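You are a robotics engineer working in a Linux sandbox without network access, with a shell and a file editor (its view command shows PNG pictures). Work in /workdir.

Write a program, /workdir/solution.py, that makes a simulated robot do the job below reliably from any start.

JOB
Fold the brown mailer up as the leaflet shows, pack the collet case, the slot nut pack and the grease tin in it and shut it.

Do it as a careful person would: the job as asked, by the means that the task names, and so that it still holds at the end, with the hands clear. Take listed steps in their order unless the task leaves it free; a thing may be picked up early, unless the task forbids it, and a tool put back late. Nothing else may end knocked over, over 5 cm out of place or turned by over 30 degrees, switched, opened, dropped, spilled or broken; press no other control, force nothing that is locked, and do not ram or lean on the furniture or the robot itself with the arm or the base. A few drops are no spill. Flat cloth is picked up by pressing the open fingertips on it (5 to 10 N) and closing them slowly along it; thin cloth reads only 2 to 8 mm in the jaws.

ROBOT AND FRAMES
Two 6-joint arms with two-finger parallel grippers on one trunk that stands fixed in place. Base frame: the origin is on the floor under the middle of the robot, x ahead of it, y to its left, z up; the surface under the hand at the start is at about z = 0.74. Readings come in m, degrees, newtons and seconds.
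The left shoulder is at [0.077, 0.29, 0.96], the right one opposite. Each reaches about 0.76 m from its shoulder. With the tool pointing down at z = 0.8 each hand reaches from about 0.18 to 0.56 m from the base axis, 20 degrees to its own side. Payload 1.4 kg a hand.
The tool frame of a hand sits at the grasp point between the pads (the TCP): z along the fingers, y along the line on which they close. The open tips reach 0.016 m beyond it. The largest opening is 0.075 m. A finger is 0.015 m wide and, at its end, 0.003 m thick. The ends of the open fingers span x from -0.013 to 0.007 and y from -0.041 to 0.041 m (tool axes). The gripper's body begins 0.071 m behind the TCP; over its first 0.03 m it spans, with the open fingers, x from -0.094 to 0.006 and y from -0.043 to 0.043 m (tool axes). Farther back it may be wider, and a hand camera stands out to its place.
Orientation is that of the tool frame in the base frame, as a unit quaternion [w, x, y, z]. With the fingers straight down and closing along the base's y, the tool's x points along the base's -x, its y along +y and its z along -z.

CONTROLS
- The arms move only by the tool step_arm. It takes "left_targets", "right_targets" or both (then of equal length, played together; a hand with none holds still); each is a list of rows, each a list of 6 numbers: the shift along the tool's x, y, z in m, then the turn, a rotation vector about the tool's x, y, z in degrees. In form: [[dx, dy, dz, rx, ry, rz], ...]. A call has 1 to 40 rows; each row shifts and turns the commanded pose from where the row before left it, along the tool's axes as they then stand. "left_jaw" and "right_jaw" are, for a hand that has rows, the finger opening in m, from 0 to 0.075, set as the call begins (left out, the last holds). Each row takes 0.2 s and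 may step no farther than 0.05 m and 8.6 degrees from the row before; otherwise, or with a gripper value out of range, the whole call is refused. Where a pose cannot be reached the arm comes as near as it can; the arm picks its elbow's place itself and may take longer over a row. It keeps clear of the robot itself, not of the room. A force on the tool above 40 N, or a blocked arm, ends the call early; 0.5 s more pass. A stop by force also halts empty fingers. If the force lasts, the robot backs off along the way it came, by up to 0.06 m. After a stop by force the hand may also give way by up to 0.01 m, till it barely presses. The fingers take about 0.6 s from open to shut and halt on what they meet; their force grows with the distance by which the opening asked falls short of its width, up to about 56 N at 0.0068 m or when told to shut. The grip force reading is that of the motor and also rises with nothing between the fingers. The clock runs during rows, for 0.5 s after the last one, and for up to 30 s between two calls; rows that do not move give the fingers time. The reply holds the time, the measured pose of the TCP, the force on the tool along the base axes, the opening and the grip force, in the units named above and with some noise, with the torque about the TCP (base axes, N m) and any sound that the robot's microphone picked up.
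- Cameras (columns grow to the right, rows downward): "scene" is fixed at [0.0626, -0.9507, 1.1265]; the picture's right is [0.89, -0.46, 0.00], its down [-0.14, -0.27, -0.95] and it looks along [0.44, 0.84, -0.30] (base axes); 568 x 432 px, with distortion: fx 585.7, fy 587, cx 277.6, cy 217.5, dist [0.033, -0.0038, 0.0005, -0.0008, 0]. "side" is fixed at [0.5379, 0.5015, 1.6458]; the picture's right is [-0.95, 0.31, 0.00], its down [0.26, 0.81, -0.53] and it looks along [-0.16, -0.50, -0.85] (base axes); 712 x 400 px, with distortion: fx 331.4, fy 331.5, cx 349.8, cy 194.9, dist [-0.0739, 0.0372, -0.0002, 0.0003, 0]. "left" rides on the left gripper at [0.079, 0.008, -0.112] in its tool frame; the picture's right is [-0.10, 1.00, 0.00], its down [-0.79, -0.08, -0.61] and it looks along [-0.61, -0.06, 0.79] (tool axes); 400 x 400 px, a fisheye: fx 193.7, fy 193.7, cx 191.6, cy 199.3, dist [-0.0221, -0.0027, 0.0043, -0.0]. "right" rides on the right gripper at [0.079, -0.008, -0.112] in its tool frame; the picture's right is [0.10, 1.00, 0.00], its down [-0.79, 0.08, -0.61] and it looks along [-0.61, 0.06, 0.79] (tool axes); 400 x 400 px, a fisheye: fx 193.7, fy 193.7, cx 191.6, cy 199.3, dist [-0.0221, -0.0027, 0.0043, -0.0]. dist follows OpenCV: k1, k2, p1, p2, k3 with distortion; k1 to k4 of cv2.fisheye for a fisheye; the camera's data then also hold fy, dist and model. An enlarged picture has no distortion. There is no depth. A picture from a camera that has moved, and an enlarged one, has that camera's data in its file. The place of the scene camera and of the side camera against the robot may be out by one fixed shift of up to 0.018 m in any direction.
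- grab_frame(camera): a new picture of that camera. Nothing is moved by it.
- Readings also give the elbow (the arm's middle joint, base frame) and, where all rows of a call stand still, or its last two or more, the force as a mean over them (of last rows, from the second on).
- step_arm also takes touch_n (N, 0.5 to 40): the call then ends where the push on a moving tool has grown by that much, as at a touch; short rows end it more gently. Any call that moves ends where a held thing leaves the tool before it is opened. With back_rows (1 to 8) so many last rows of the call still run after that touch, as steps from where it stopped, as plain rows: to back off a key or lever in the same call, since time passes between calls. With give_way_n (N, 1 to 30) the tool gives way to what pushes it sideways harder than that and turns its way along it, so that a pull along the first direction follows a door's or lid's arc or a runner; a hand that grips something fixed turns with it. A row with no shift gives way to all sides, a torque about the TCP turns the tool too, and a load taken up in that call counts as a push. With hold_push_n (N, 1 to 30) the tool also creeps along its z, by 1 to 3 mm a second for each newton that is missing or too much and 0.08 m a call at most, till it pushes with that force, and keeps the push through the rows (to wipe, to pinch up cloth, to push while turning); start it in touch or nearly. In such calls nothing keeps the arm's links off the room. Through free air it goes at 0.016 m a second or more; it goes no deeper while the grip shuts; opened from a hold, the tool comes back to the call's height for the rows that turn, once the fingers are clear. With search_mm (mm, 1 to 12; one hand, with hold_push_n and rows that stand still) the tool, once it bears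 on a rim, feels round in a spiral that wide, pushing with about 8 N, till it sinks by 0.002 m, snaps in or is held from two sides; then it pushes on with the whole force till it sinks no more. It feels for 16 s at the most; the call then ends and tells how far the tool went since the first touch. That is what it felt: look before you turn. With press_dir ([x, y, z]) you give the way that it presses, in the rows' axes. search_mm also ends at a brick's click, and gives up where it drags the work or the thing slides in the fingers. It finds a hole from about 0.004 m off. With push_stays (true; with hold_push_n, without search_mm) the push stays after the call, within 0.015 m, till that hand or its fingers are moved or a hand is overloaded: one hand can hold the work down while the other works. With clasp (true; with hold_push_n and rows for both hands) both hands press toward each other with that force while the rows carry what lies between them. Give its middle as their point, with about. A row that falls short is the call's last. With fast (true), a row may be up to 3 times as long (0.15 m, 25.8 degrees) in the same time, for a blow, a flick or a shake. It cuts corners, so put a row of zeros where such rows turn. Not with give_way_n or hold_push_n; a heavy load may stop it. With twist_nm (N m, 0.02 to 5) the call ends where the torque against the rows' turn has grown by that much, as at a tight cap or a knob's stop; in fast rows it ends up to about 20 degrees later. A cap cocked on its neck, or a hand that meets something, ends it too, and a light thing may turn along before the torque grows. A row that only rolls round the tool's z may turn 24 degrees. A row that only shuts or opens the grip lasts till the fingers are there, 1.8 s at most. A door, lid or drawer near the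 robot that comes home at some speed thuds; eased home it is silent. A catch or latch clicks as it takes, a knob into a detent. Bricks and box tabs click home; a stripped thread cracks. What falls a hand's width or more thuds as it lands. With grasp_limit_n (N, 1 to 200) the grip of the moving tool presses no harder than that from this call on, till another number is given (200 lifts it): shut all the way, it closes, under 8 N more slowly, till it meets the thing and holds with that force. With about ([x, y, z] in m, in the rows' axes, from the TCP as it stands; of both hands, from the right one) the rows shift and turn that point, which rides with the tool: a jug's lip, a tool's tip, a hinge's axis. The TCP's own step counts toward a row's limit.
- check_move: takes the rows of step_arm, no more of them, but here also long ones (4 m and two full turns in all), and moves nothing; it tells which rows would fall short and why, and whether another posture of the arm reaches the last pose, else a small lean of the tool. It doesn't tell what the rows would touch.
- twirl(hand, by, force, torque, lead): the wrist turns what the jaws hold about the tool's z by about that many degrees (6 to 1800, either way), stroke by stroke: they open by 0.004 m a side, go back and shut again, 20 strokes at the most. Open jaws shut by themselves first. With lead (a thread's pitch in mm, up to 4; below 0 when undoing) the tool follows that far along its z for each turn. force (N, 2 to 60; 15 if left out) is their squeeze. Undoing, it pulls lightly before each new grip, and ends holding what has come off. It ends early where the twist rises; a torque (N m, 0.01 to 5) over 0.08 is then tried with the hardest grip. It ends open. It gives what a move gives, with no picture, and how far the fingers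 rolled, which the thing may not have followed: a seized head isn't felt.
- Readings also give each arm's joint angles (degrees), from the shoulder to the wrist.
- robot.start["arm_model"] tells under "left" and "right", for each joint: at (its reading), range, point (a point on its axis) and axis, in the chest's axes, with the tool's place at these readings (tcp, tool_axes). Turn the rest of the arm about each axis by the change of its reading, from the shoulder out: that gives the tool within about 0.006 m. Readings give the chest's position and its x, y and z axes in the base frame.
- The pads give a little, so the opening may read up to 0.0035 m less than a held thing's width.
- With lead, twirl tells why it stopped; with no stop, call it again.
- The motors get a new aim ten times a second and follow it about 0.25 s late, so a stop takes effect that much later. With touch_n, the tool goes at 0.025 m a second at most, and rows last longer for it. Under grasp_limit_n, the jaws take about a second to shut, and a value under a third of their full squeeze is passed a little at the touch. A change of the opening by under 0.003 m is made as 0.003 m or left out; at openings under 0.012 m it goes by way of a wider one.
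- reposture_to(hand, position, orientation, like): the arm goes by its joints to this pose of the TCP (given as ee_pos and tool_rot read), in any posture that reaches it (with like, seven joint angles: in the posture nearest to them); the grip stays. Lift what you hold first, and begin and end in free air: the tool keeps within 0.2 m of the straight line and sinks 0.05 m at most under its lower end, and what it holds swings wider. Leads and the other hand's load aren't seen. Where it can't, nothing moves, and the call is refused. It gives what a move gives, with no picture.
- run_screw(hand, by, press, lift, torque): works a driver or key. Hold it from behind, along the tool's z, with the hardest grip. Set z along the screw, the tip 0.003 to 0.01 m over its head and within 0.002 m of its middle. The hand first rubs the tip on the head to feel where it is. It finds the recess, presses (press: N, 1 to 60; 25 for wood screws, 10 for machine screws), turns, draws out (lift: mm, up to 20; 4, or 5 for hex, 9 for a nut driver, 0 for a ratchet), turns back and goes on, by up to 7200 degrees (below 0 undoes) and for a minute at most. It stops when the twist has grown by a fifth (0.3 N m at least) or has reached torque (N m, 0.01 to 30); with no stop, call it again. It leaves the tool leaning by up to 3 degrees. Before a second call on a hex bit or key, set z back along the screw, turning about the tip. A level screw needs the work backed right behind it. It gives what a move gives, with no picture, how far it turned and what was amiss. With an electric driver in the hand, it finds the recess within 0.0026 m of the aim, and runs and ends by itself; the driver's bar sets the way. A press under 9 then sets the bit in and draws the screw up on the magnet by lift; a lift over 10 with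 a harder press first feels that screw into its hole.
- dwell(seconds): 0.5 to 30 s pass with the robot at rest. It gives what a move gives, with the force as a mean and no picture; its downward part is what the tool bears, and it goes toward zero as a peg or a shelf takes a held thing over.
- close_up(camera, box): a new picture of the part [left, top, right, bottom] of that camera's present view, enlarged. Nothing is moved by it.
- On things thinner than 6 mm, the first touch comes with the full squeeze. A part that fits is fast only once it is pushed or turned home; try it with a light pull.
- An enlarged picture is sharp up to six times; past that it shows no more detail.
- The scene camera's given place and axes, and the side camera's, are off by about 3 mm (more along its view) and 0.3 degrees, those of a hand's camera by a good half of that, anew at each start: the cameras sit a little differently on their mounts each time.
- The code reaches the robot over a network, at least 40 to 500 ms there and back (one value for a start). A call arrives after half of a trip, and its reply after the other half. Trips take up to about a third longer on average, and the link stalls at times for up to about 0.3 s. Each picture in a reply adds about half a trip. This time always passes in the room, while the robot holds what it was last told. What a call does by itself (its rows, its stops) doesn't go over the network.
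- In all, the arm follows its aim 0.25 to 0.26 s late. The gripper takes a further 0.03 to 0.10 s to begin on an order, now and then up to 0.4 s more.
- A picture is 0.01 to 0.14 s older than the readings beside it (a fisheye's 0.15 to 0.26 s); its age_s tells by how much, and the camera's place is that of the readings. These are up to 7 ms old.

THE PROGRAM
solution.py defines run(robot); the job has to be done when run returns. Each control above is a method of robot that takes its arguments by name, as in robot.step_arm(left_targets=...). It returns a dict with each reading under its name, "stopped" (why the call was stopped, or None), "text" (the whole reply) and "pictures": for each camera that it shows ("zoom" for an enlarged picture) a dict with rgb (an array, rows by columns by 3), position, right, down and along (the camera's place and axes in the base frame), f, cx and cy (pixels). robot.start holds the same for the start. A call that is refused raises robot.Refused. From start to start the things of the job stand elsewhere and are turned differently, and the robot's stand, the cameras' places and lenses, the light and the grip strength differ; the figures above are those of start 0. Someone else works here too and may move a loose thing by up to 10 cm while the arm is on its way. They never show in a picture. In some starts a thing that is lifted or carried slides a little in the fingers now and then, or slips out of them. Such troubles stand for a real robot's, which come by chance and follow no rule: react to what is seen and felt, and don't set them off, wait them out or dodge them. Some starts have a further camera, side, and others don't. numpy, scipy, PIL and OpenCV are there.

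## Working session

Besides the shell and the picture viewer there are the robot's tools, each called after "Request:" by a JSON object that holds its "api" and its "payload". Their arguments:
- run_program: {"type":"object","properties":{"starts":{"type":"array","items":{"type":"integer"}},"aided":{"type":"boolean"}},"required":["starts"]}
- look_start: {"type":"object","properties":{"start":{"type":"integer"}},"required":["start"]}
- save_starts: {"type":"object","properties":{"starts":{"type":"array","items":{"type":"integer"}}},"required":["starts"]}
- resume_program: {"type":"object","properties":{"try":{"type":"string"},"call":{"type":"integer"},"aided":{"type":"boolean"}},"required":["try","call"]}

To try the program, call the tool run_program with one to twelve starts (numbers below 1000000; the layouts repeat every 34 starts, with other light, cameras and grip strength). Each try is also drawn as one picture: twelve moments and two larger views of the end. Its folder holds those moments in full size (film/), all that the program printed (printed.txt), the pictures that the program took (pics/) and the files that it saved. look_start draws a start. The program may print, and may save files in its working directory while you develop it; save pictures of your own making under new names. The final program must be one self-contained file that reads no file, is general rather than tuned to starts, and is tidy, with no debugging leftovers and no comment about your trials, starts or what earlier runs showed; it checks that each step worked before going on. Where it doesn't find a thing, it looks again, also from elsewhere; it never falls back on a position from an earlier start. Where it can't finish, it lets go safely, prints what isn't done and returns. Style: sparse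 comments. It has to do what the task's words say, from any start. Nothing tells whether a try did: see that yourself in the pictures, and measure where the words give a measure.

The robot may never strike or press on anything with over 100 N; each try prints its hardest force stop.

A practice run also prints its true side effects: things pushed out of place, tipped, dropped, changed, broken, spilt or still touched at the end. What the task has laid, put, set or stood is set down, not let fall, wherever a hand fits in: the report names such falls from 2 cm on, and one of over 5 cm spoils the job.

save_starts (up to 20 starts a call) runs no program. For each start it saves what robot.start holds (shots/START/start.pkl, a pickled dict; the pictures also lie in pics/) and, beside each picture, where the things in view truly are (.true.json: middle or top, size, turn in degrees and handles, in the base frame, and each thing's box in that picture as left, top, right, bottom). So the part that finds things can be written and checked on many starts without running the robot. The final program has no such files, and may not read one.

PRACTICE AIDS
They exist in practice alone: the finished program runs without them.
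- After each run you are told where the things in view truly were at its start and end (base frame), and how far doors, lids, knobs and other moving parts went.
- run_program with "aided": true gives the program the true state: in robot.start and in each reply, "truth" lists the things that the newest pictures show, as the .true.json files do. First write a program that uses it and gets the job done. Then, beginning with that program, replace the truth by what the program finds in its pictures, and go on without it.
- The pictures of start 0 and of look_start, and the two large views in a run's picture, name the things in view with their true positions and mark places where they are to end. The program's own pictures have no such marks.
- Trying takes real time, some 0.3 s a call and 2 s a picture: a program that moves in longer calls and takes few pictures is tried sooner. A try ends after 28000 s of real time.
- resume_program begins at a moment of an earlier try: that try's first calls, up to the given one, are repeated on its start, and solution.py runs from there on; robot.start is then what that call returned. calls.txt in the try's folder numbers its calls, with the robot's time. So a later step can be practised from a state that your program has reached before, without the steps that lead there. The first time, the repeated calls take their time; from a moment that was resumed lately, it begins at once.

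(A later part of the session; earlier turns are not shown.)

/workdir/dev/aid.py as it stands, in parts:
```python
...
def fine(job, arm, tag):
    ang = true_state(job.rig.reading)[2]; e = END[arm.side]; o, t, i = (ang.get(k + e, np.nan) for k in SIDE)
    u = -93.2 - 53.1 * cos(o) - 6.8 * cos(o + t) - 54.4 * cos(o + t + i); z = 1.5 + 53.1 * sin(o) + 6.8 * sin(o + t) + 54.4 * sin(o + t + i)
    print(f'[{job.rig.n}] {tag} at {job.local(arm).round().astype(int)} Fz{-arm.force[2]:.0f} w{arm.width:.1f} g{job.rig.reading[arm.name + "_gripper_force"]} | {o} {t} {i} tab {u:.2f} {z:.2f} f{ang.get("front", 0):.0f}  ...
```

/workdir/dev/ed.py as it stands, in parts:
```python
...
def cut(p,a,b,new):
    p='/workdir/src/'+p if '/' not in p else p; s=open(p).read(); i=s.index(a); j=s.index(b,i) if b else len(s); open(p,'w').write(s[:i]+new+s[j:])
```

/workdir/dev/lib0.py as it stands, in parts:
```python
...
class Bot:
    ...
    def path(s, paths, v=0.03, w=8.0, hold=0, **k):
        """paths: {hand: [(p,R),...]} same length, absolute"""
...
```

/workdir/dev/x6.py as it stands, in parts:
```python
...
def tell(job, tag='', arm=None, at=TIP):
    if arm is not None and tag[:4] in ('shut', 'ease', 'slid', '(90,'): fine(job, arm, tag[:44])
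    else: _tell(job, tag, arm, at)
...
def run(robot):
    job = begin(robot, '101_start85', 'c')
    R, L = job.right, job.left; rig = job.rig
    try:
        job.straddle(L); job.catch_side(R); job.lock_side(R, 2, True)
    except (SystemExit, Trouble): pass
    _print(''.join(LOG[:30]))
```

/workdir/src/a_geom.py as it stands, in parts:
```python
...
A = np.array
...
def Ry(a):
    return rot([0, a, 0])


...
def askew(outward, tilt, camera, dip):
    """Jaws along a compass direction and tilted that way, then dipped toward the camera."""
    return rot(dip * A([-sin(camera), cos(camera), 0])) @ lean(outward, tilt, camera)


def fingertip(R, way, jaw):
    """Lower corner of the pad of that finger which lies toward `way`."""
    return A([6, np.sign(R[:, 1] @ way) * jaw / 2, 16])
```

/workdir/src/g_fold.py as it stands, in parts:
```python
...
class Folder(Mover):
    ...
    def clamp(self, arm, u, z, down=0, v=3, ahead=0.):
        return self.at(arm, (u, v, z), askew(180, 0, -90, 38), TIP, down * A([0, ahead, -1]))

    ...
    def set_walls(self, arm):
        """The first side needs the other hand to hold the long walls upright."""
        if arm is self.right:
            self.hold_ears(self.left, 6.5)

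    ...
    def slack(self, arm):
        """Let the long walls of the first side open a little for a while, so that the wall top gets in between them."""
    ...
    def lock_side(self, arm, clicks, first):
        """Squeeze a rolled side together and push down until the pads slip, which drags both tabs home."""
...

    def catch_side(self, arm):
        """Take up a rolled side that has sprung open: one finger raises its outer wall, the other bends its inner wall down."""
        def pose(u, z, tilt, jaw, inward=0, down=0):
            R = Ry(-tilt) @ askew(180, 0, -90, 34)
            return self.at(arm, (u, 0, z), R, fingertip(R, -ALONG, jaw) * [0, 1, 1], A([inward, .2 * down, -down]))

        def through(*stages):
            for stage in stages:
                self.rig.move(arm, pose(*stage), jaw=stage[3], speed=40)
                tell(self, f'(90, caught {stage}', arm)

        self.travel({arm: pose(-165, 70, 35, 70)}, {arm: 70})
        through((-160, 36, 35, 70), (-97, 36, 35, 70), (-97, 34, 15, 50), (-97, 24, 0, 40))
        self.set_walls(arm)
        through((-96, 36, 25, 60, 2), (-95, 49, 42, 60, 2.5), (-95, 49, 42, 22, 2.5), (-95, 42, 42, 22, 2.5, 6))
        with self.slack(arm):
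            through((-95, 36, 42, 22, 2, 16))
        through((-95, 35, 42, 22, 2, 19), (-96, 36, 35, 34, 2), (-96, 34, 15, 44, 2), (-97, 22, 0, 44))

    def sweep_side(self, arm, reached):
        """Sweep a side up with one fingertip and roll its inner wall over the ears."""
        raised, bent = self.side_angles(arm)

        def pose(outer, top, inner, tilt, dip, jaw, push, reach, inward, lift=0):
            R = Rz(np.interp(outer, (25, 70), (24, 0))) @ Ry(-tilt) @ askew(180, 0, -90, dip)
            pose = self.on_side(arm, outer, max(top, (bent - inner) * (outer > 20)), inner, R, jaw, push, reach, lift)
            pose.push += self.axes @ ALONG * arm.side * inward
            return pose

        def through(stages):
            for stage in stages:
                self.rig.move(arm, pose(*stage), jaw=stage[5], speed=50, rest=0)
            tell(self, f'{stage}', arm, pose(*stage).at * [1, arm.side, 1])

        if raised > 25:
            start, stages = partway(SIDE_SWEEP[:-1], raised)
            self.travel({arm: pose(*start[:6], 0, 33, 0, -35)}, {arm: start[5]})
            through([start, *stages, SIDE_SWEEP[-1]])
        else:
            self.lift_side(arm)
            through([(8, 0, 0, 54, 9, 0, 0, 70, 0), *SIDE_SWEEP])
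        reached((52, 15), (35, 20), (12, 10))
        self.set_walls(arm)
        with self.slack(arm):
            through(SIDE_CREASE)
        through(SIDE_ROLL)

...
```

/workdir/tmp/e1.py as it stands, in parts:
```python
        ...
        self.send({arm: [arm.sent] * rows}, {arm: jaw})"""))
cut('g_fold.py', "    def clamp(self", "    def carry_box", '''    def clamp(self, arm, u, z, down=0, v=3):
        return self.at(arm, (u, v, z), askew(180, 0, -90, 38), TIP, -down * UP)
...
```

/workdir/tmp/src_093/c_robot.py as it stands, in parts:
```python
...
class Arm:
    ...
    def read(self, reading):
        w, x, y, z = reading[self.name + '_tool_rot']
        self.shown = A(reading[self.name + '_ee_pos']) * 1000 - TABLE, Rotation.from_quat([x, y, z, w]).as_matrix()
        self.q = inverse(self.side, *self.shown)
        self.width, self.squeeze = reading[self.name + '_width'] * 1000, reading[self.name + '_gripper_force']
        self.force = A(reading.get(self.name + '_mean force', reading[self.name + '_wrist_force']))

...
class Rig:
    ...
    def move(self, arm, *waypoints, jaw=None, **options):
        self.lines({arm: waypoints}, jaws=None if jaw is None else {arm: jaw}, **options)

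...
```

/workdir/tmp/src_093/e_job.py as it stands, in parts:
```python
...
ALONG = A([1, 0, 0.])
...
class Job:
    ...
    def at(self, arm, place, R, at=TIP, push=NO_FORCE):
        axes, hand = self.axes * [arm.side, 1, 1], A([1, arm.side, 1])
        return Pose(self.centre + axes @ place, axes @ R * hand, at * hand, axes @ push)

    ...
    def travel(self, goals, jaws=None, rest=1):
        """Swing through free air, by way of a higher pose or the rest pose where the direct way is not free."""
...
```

Request:
{"api": "resume_program", "payload": {"try": "101_start85", "call": 348, "aided": true}}

```text
start 85: the program ran to its end; ended at 984 s after 143 calls; force stops 0; side effects: mailer left front ear is still touched; mailer left back ear is still touched; picture: runs/103_start85/film.png
truly, at the start (base frame, m): brown mailer middle [0.412, 0.118, 0.741], turned -18.0 degrees; collet case middle [0.312, -0.294, 0.75], turned -72.0 degrees; brown mailer inside top [0.414, 0.122, 0.743], turned -18.0 degrees; slot nut pack middle [0.395, -0.338, 0.751], turned -36.0 degrees; grease tin middle [0.286, 0.376, 0.749], turned -42.0 degrees; brown mailer front wall middle [0.388, 0.041, 0.741], turned to 0.0 degrees (shut 90.0, open 0.0); brown mailer left outer wall middle [0.298, 0.155, 0.741], turned to -0.0 degrees (shut 90.0, open 0.0); brown mailer left wall top middle [0.27, 0.164, 0.741], turned to 0.0 degrees (shut 90.0, open 0.0); brown mailer left front ear middle [0.28, 0.077, 0.741], turned to -0.0 degrees (shut 90.0, open 0.0); brown mailer left inner wall middle [0.242, 0.173, 0.741], turned to 0.0 degrees (shut 90.0, open 0.0); brown mailer left back ear middle [0.329, 0.228, 0.741], turned to 0.0 degrees (shut 90.0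, open 0.0); brown mailer right front ear middle [0.496, 0.007, 0.741], turned to -0.0 degrees (shut 90.0, open 0.0); brown mailer back wall middle [0.437, 0.194, 0.741], turned to -0.0 degrees (shut 90.0, open 0.0); brown mailer left lid wing middle [0.366, 0.302, 0.741], turned to 0.0 degrees (shut 90.0, open 0.0); brown mailer lid middle [0.462, 0.269, 0.741], turned to -0.0 degrees (shut 90.0, open 0.0); brown mailer right outer wall middle [0.526, 0.081, 0.741], turned to -0.0 degrees (shut 90.0, open 0.0)
truly, at the end (base frame, m): brown mailer middle [0.398, 0.03, 0.742], turned -90.0 degrees; collet case middle [0.312, -0.294, 0.75], turned -72.0 degrees; brown mailer inside top [0.402, 0.03, 0.743], turned -90.0 degrees; slot nut pack middle [0.395, -0.338, 0.751], turned -36.0 degrees; grease tin middle [0.286, 0.376, 0.749], turned -42.0 degrees; brown mailer left front ear middle [0.368, 0.12, 0.765], turned to 90.1 degrees (shut 90.0, open 0.0); brown mailer right inner wall middle [0.398, -0.071, 0.8], turned to 73.3 degrees (shut 90.0, open 0.0); brown mailer left back ear middle [0.427, 0.12, 0.765], turned to 89.6 degrees (shut 90.0, open 0.0); brown mailer left outer wall middle [0.398, 0.15, 0.742], turned to 1.4 degrees (shut 90.0, open 0.0); brown mailer right wall top middle [0.398, -0.096, 0.788], turned to 34.7 degrees (shut 90.0, open 0.0); brown mailer left wall top middle [0.398, 0.18, 0.743], turned to 0.2 degrees (shut 90.0, open 0.0); brown mailer right lid wing middle [0.447, -0.071, 0.849], turned to -0.7 degrees (shut 90.0, open 0.0); brown mailer right front ear middle [0.369, -0.06, 0.766], turned to 88.6 degrees (shut 90.0, open 0.0); brown mailer right outer wall middle [0.398, -0.08, 0.763], turned to 52.2 degrees (shut 90.0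, open 0.0); brown mailer right back ear middle [0.427, -0.06, 0.766], turned to 88.8 degrees (shut 90.0, open 0.0); brown mailer left inner wall middle [0.397, 0.209, 0.743], turned to 0.0 degrees (shut 90.0, open 0.0)
truly, parts that move: brown mailer front wall turns from 90 (shut) to 0 (open) degrees: 0 at the start, 0 to 91.7 on the way, 91.7 at the end; brown mailer left outer wall turns from 90 (shut) to 0 (open) degrees: -0 at the start, -0 to 2.3 on the way, 1.4 at the end; brown mailer left wall top turns from 90 (shut) to 0 (open) degrees: 0 at the start, 0 to 0.3 on the way, 0.2 at the end; brown mailer left front ear turns from 90 (shut) to 0 (open) degrees: -0 at the start, -0 to 92.6 on the way, 90.1 at the end; brown mailer left inner wall turns from 90 (shut) to 0 (open) degrees: 0 at the start, 0 to 0.1 on the way, 0 at the end; brown mailer left back ear turns from 90 (shut) to 0 (open) degrees: 0 at the start, 0 to 92.3 on the way, 89.6 at the end; brown mailer right front ear turns from 90 (shut) to 0 (open) degrees: -0 at the start, -0 to 90 on the way, 88.6 at the end; brown mailer back wall turns from 90 (shut) to 0 (open) degrees: -0 at the start, -0 to 80.5 on the way, 80.5 at the end
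 ears at [-92   7  17] F [0 0 0] w2.8 | 394,31 y-88.6 t0 back=78 feL=89 beL=88 feR=89 beR=89 outerR=87 topR=42 innerR=98
[366] ears held at [-92   3   5] F [  1   3 -14] w2.8 | 394,31 y-88.6 t0 front=87 back=88
[367] (90, caught (-96, 36, 25, 60, 2) at [-68  -2  46] Fz2 w60.4 g0.4 | 79.8 33.6 73.2 tab -45.86 53.75 f88 b88
[368] (90, caught (-95, 49, 42, 60, 2.5) at [-69  -6  67] Fz1 w60.4 g0.1 | 90.0 33.6 73.2 tab -37.36 44.54 f88 b88
[369] (90, caught (-95, 49, 42, 22, 2.5) at [-85  -5  52] Fz-0 w20.2 g2.1 | 90.3 37.0 92.4 tab -46.95 25.26 f87 b88
[370] (90, caught (-95, 42, 42, 22, 2.5, 6) at [-88  -6  44] Fz-5 w20.6 g1.7 | 87.9 43.2 96.7 tab -54.13 19.39 f88 b88
[371] slack at [-93   4  11] F [-1 -1  0] w3.0 | 393,33 y-88.3 t1 topR=44
[372] (90, caught (-95, 36, 42, 22, 2, 16) at [-91  -6  37] Fz-15 w21.6 g8.1 | 86.2 55.5 90.8 tab -58.27 15.54 f87 b88
[373] down at [-93   2   6] F [  0   2 -14] w2.8 | 393,33 y-88.1 t0 outerR=86 topR=55 innerR=88
[374] (90, caught (-95, 35, 42, 22, 2, 19) at [-91  -6  36] Fz-18 w22.0 g10.4 | 85.7 55.7 87.8 tab -56.32 17.51 f87 b88
[375] (90, caught (-96, 36, 35, 34, 2) at [-81  -9  42] Fz1 w34.2 g1.6 | 84.9 38.7 87.0 tab -47.33 32.36 f87 b88
[376] (90, caught (-96, 34, 15, 44, 2) at [-72  -7  37] Fz0 w44.4 g0.9 | 88.2 37.8 83.8 tab -43.66 33.04 f87 b88
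[377] (90, caught (-97, 22, 0, 44) at [-75  -1  24] Fz0 w44.4 g0.1 | 83.9 39.7 96.8 tab -53.65 24.71 f87 b88
[379] shut 23.5 at [-88   2  20] Fz1 w8.4 g23.5 | 90.5 57.7 121.7 tab -86.86 3.78 f87 b88
[381] eased 22.8 at [-88   2  20] Fz-0 w8.4 g22.8 | 90.5 58.2 121.2 tab -86.83 3.73 f87 b88
[383] eased 24.1 at [-87   2  21] Fz-0 w8.4 g24.1 | 90.5 58.1 121.3 tab -86.84 3.74 f87 b88
[385] eased 25.1 at [-88   2  21] Fz0 w8.4 g25.1 | 90.5 58.1 121.3 tab -86.84 3.74 f87 b88
[387] eased 25.3 at [-88   2  22] Fz0 w8.4 g25.3 | 90.5 58.0 121.3 tab -86.75 3.75 f87 b88
[389] eased 7.1 at [-88   2  22] Fz0 w9.2 g7.1 | 90.5 57.9 120.6 tab -86.00 3.77 f87 b88
[390] slid 10 at [-89   1  19] Fz-5 w9.0 g6.4 | 90.5 59.5 119.7 tab -86.56 3.60 f87 b88
[391] slid 14 at [-89   1  14] Fz-10 w9.0 g6.5 | 90.5 60.2 119.3 tab -86.81 3.53 f87 b88
[392] slid 18 at [-90   0   8] Fz-11 w9.2 g7.5 | 90.5 60.7 118.8 tab -86.78 3.47 f87 b88
[393] slid 22 at [-90  -1   3] Fz-12 w9.2 g7.1 | 90.4 61.2 118.4 tab -86.85 3.43 f87 b88
[396] shut 25.3 at [-87   1  19] Fz0 w8.8 g25.3 | 90.5 57.8 121.5 tab -86.76 3.77 f87 b88
[398] eased 22.3 at [-87   1  19] Fz0 w8.8 g22.3 | 90.5 58.3 121.1 tab -86.83 3.72 f87 b88
```

```bash
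cd /workdir && python3 - <<'EOF'
import sys; sys.path.insert(0,'dev')
from ed import *
cut('g_fold.py', "    def catch_side", "    def sweep_side", '''    def catch_side(self, arm):
        """Take up a rolled side that has sprung open, and crease its top anew with one finger laid across it."""
        def pose(u, z, tilt, jaw, inward=0, down=0, finger=-ALONG):
            R = Ry(-tilt) @ askew(180, 0, -90, 34 - tilt / 3)
            return self.at(arm, (u, 0, z), R, fingertip(R, finger, jaw) * [0, 1, 1], A([inward, 0, -down]))

        def through(*stages):
            for stage in stages:
                self.rig.move(arm, pose(*stage), jaw=stage[3], speed=40)
                tell(self, f'(90, caught {stage[:6]}', arm)

        self.travel({arm: pose(-165, 70, 35, 70)}, {arm: 70})
        through((-160, 36, 35, 70), (-97, 36, 35, 70), (-97, 34, 15, 50), (-97, 24, 0, 40))
        self.set_walls(arm)
        through((-96, 30, 25, 60, 2), (-95, 38, 58, 60, 2.5), (-95, 38, 58, 32, 2.5), (-95, 28, 58, 32, 2.5, 6), (-78, 54, 58, 48, 2.5, 8, ALONG))
        with self.slack(arm):
            through((-77, 50, 58, 48, 2, 24, ALONG))
        through((-77, 52, 58, 48, 2.5, 6, ALONG), (-95, 28, 58, 34, 2.5, 3), (-96, 32, 35, 46, 2), (-96, 34, 15, 50, 2), (-97, 22, 0, 44))

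''')
s=open('dev/x6.py').read()
s=s.replace("job.lock_side(R, 2, True)", "job.rig.move(R, job.clamp(R, -89, 21), jaw=6.5, speed=30, rest=4); fine(job, R, 'hard')")
open('dev/x6.py','w').write(s)
EOF
dev/b.sh dev/x6.py
```

```text
ok
```

Request:
{"api": "resume_program", "payload": {"try": "101_start85", "call": 348, "aided": true}}

```text
start 85: the program ran to its end; ended at 786 s after 32 calls; force stops 0; side effects: mailer is still touched; mailer left front ear is still touched; mailer left back ear is still touched; mailer right side is still touched; mailer right inner is still touched; mailer left side is still touched; picture: runs/104_start85/film.png
truly, at the start (base frame, m): brown mailer middle [0.412, 0.118, 0.741], turned -18.0 degrees; collet case middle [0.312, -0.294, 0.75], turned -72.0 degrees; brown mailer inside top [0.414, 0.122, 0.743], turned -18.0 degrees; slot nut pack middle [0.395, -0.338, 0.751], turned -36.0 degrees; grease tin middle [0.286, 0.376, 0.749], turned -42.0 degrees; brown mailer front wall middle [0.388, 0.041, 0.741], turned to 0.0 degrees (shut 90.0, open 0.0); brown mailer left outer wall middle [0.298, 0.155, 0.741], turned to -0.0 degrees (shut 90.0, open 0.0); brown mailer left wall top middle [0.27, 0.164, 0.741], turned to 0.0 degrees (shut 90.0, open 0.0); brown mailer left front ear middle [0.28, 0.077, 0.741], turned to -0.0 degrees (shut 90.0, open 0.0); brown mailer left inner wall middle [0.242, 0.173, 0.741], turned to 0.0 degrees (shut 90.0, open 0.0); brown mailer left back ear middle [0.329, 0.228, 0.741], turned to 0.0 degrees (shut 90.0, open 0.0); brown mailer right front ear middle [0.496, 0.007, 0.741], turned to -0.0 degrees (shut 90.0, open 0.0); brown mailer back wall middle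 [0.437, 0.194, 0.741], turned to -0.0 degrees (shut 90.0, open 0.0); brown mailer left lid wing middle [0.366, 0.302, 0.741], turned to 0.0 degrees (shut 90.0, open 0.0); brown mailer lid middle [0.462, 0.269, 0.741], turned to -0.0 degrees (shut 90.0, open 0.0); brown mailer right outer wall middle [0.526, 0.081, 0.741], turned to -0.0 degrees (shut 90.0, open 0.0)
truly, at the end (base frame, m): brown mailer middle [0.394, 0.032, 0.741], turned -88.0 degrees; collet case middle [0.312, -0.294, 0.75], turned -72.0 degrees; brown mailer inside top [0.398, 0.032, 0.743], turned -88.0 degrees; slot nut pack middle [0.395, -0.338, 0.751], turned -36.0 degrees; grease tin middle [0.286, 0.376, 0.749], turned -42.0 degrees; brown mailer right inner wall middle [0.397, -0.055, 0.772], turned to 121.5 degrees (shut 90.0, open 0.0); brown mailer right outer wall middle [0.397, -0.061, 0.768], turned to 90.5 degrees (shut 90.0, open 0.0); brown mailer right front ear middle [0.366, -0.059, 0.768], turned to 89.9 degrees (shut 90.0, open 0.0); brown mailer right wall top middle [0.397, -0.058, 0.796], turned to 57.8 degrees (shut 90.0, open 0.0); brown mailer left front ear middle [0.36, 0.122, 0.768], turned to 87.8 degrees (shut 90.0, open 0.0); brown mailer left outer wall middle [0.39, 0.152, 0.742], turned to 0.1 degrees (shut 90.0, open 0.0); brown mailer left back ear middle [0.422, 0.124, 0.767], turned to 87.7 degrees (shut 90.0, open 0.0); brown mailer right back ear middle [0.428, -0.057, 0.767], turned to 89.9 degrees (shut 90.0, open 0.0); brown mailer left wall top middle [0.389, 0.182, 0.742], turned to 0.3 degrees (shut 90.0, open 0.0); brown mailer left inner wall middle [0.388, 0.211, 0.742], turned to 0.1 degrees (shut 90.0, open 0.0); brown mailer front wall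 middle [0.339, 0.03, 0.768], turned to 87.3 degrees (shut 90.0, open 0.0)
truly, parts that move: brown mailer front wall turns from 90 (shut) to 0 (open) degrees: 0 at the start, 0 to 87.3 on the way, 87.3 at the end; brown mailer left outer wall turns from 90 (shut) to 0 (open) degrees: -0 at the start, -0 to 2.1 on the way, 0.1 at the end; brown mailer left wall top turns from 90 (shut) to 0 (open) degrees: 0 at the start, 0 to 0.3 on the way, 0.3 at the end; brown mailer left front ear turns from 90 (shut) to 0 (open) degrees: -0 at the start, -0 to 89 on the way, 87.8 at the end; brown mailer left inner wall turns from 90 (shut) to 0 (open) degrees: 0 at the start, 0 to 0.1 on the way, 0.1 at the end; brown mailer left back ear turns from 90 (shut) to 0 (open) degrees: 0 at the start, 0 to 89 on the way, 87.7 at the end; brown mailer right front ear turns from 90 (shut) to 0 (open) degrees: -0 at the start, -0 to 98.9 on the way, 89.9 at the end; brown mailer back wall turns from 90 (shut) to 0 (open) degrees: -0 at the start, -0 to 80.5 on the way, 80.5 at the end
[352] straddle at [-95   2   5] F [  1   1 -14] w44.0 | 393,31 y-88.8 t0 front=84 back=80 feL=85 beL=80 wingL=-2 feR=86
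[354] (90, caught (-160, 36, 35, 70) at [-131   -1   55] Fz-1 w70.0 g0.1 | 51.8 33.6 73.1 tab -75.97 69.94 f84 b80
[355] (90, caught (-97, 36, 35, 70) at [-74   0  52] Fz-1 w70.0 g0.5 | 72.9 33.5 73.0 tab -52.50 59.35 f84 b77
[356] (90, caught (-97, 34, 15, 50) at [-75   0  40] Fz-0 w50.0 g0.7 | 80.5 37.0 81.3 tab -47.33 42.37 f83 b77
[357] (90, caught (-97, 24, 0, 40) at [-76   1  27] Fz0 w40.0 g0.5 | 87.5 41.7 97.5 tab -53.91 20.23 f83 b77
[365] ears at [-93   8  17] F [0 0 0] w2.8 | 394,31 y-88.6 t0 back=77 feL=88 beL=87 feR=89 beR=89 outerR=88 topR=42 innerR=98
[366] ears held at [-92   3   5] F [  1   3 -15] w2.8 | 394,32 y-88.6 t0 back=89 feL=89 beL=89
[367] (90, caught (-96, 30, 25, 60, 2) at [-68  -4  40] Fz1 w60.2 g0.9 | 79.7 33.5 73.2 tab -45.95 53.93 f84 b89
[368] (90, caught (-95, 38, 58, 60, 2.5) at [-76  -4  62] Fz-0 w60.2 g0.4 | 90.4 33.5 73.1 tab -37.01 44.34 f84 b89
[369] (90, caught (-95, 38, 58, 32, 2.5) at [-84  -4  50] Fz-1 w32.2 g0.4 | 89.4 33.5 73.1 tab -37.77 45.31 f84 b89
[370] (90, caught (-95, 28, 58, 32, 2.5, 6) at [-86  -6  37] Fz-6 w32.8 g2.8 | 85.7 44.8 84.6 tab -48.26 28.34 f84 b89
[371] (90, caught (-78, 54, 58, 48, 2.5, 8) at [-89  -6  29] Fz-8 w48.2 g3.3 | 74.0 35.9 84.8 tab -52.90 45.13 f84 b89
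[372] slack at [-92   4  12] F [-1  0  0] w3.0 | 394,32 y-88.6 t1 front=85 feR=91 wingR=-1 outerR=76 topR=36 innerR=85
[373] (90, caught (-77, 50, 58, 48, 2, 24) at [-88  -9  20] Fz-20 w49.4 g10.2 | 81.8 24.6 98.6 tab -49.55 37.59 f86 b89
[374] down at [-93   2   5] F [  0   2 -13] w2.8 | 393,32 y-88.4 t0 front=87 lid=-2 feR=93 outerR=82 topR=27 innerR=102
[375] (90, caught (-77, 52, 58, 48, 2.5, 6) at [-86  -7  24] Fz-1 w48.0 g1.6 | 80.9 33.4 96.1 tab -51.88 32.60 f87 b89
[376] (90, caught (-95, 28, 58, 34, 2.5, 3) at [-86  -5  29] Fz-0 w38.2 g31.5 | 83.4 16.4 115.3 tab -53.64 29.67 f87 b89
[377] (90, caught (-96, 32, 35, 46, 2) at [-78  -7  43] Fz0 w47.2 g0.8 | 78.3 35.0 80.8 tab -48.52 46.49 f87 b89
[378] (90, caught (-96, 34, 15, 50, 2) at [-70  -6  37] Fz0 w50.2 g1.1 | 86.1 36.9 82.7 tab -44.09 36.59 f87 b89
[379] (90, caught (-97, 22, 0, 44) at [-76  -1  23] Fz0 w43.8 g1.5 | 84.0 37.7 98.7 tab -53.75 24.84 f87 b89
[380] hard at [-88   0  21] Fz0 w8.6 g17.0 | 90.5 57.7 121.5 tab -86.67 3.78 f87 b89
```

```bash
cd /workdir; wc -l src/*; ls runs | tail -20; cat dev/b.sh; cat dev/x4.py; cat dev/strip.py
```

```text
  141 src/a_geom.py
   49 src/b_model.py
  219 src/c_robot.py
  320 src/d_vision.py
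  203 src/e_job.py
  314 src/f_move.py
  442 src/g_fold.py
   39 src/h_pack.py
   89 src/i_close.py
   16 src/j_main.py
 1832 total
093_start76
093_start82
093_start83
093_start84
093_start85
093_start91
093_start93
093_start96
093_start99
094_start93
095_start93
096_start93
097_start93
098_start93
099_start93
100_start93
101_start85
102_start85
103_start85
104_start85
#!/bin/bash
cd /workdir; cat src/*.py dev/aid.py "$@" > solution.py; python3 -m py_compile solution.py && echo ok
def run(robot): play(robot)
import glob, re
s = ''.join(open(f).read() for f in sorted(glob.glob('/workdir/src/*.py')))
s = ''.join(l for l in s.splitlines(True) if not re.match(r'\s*tell\(', l))
assert 'tell(' not in s
open('/workdir/solution.py', 'w').write(s); compile(s, 'solution.py', 'exec'); print('final', s.count('\n'), 'lines')
```

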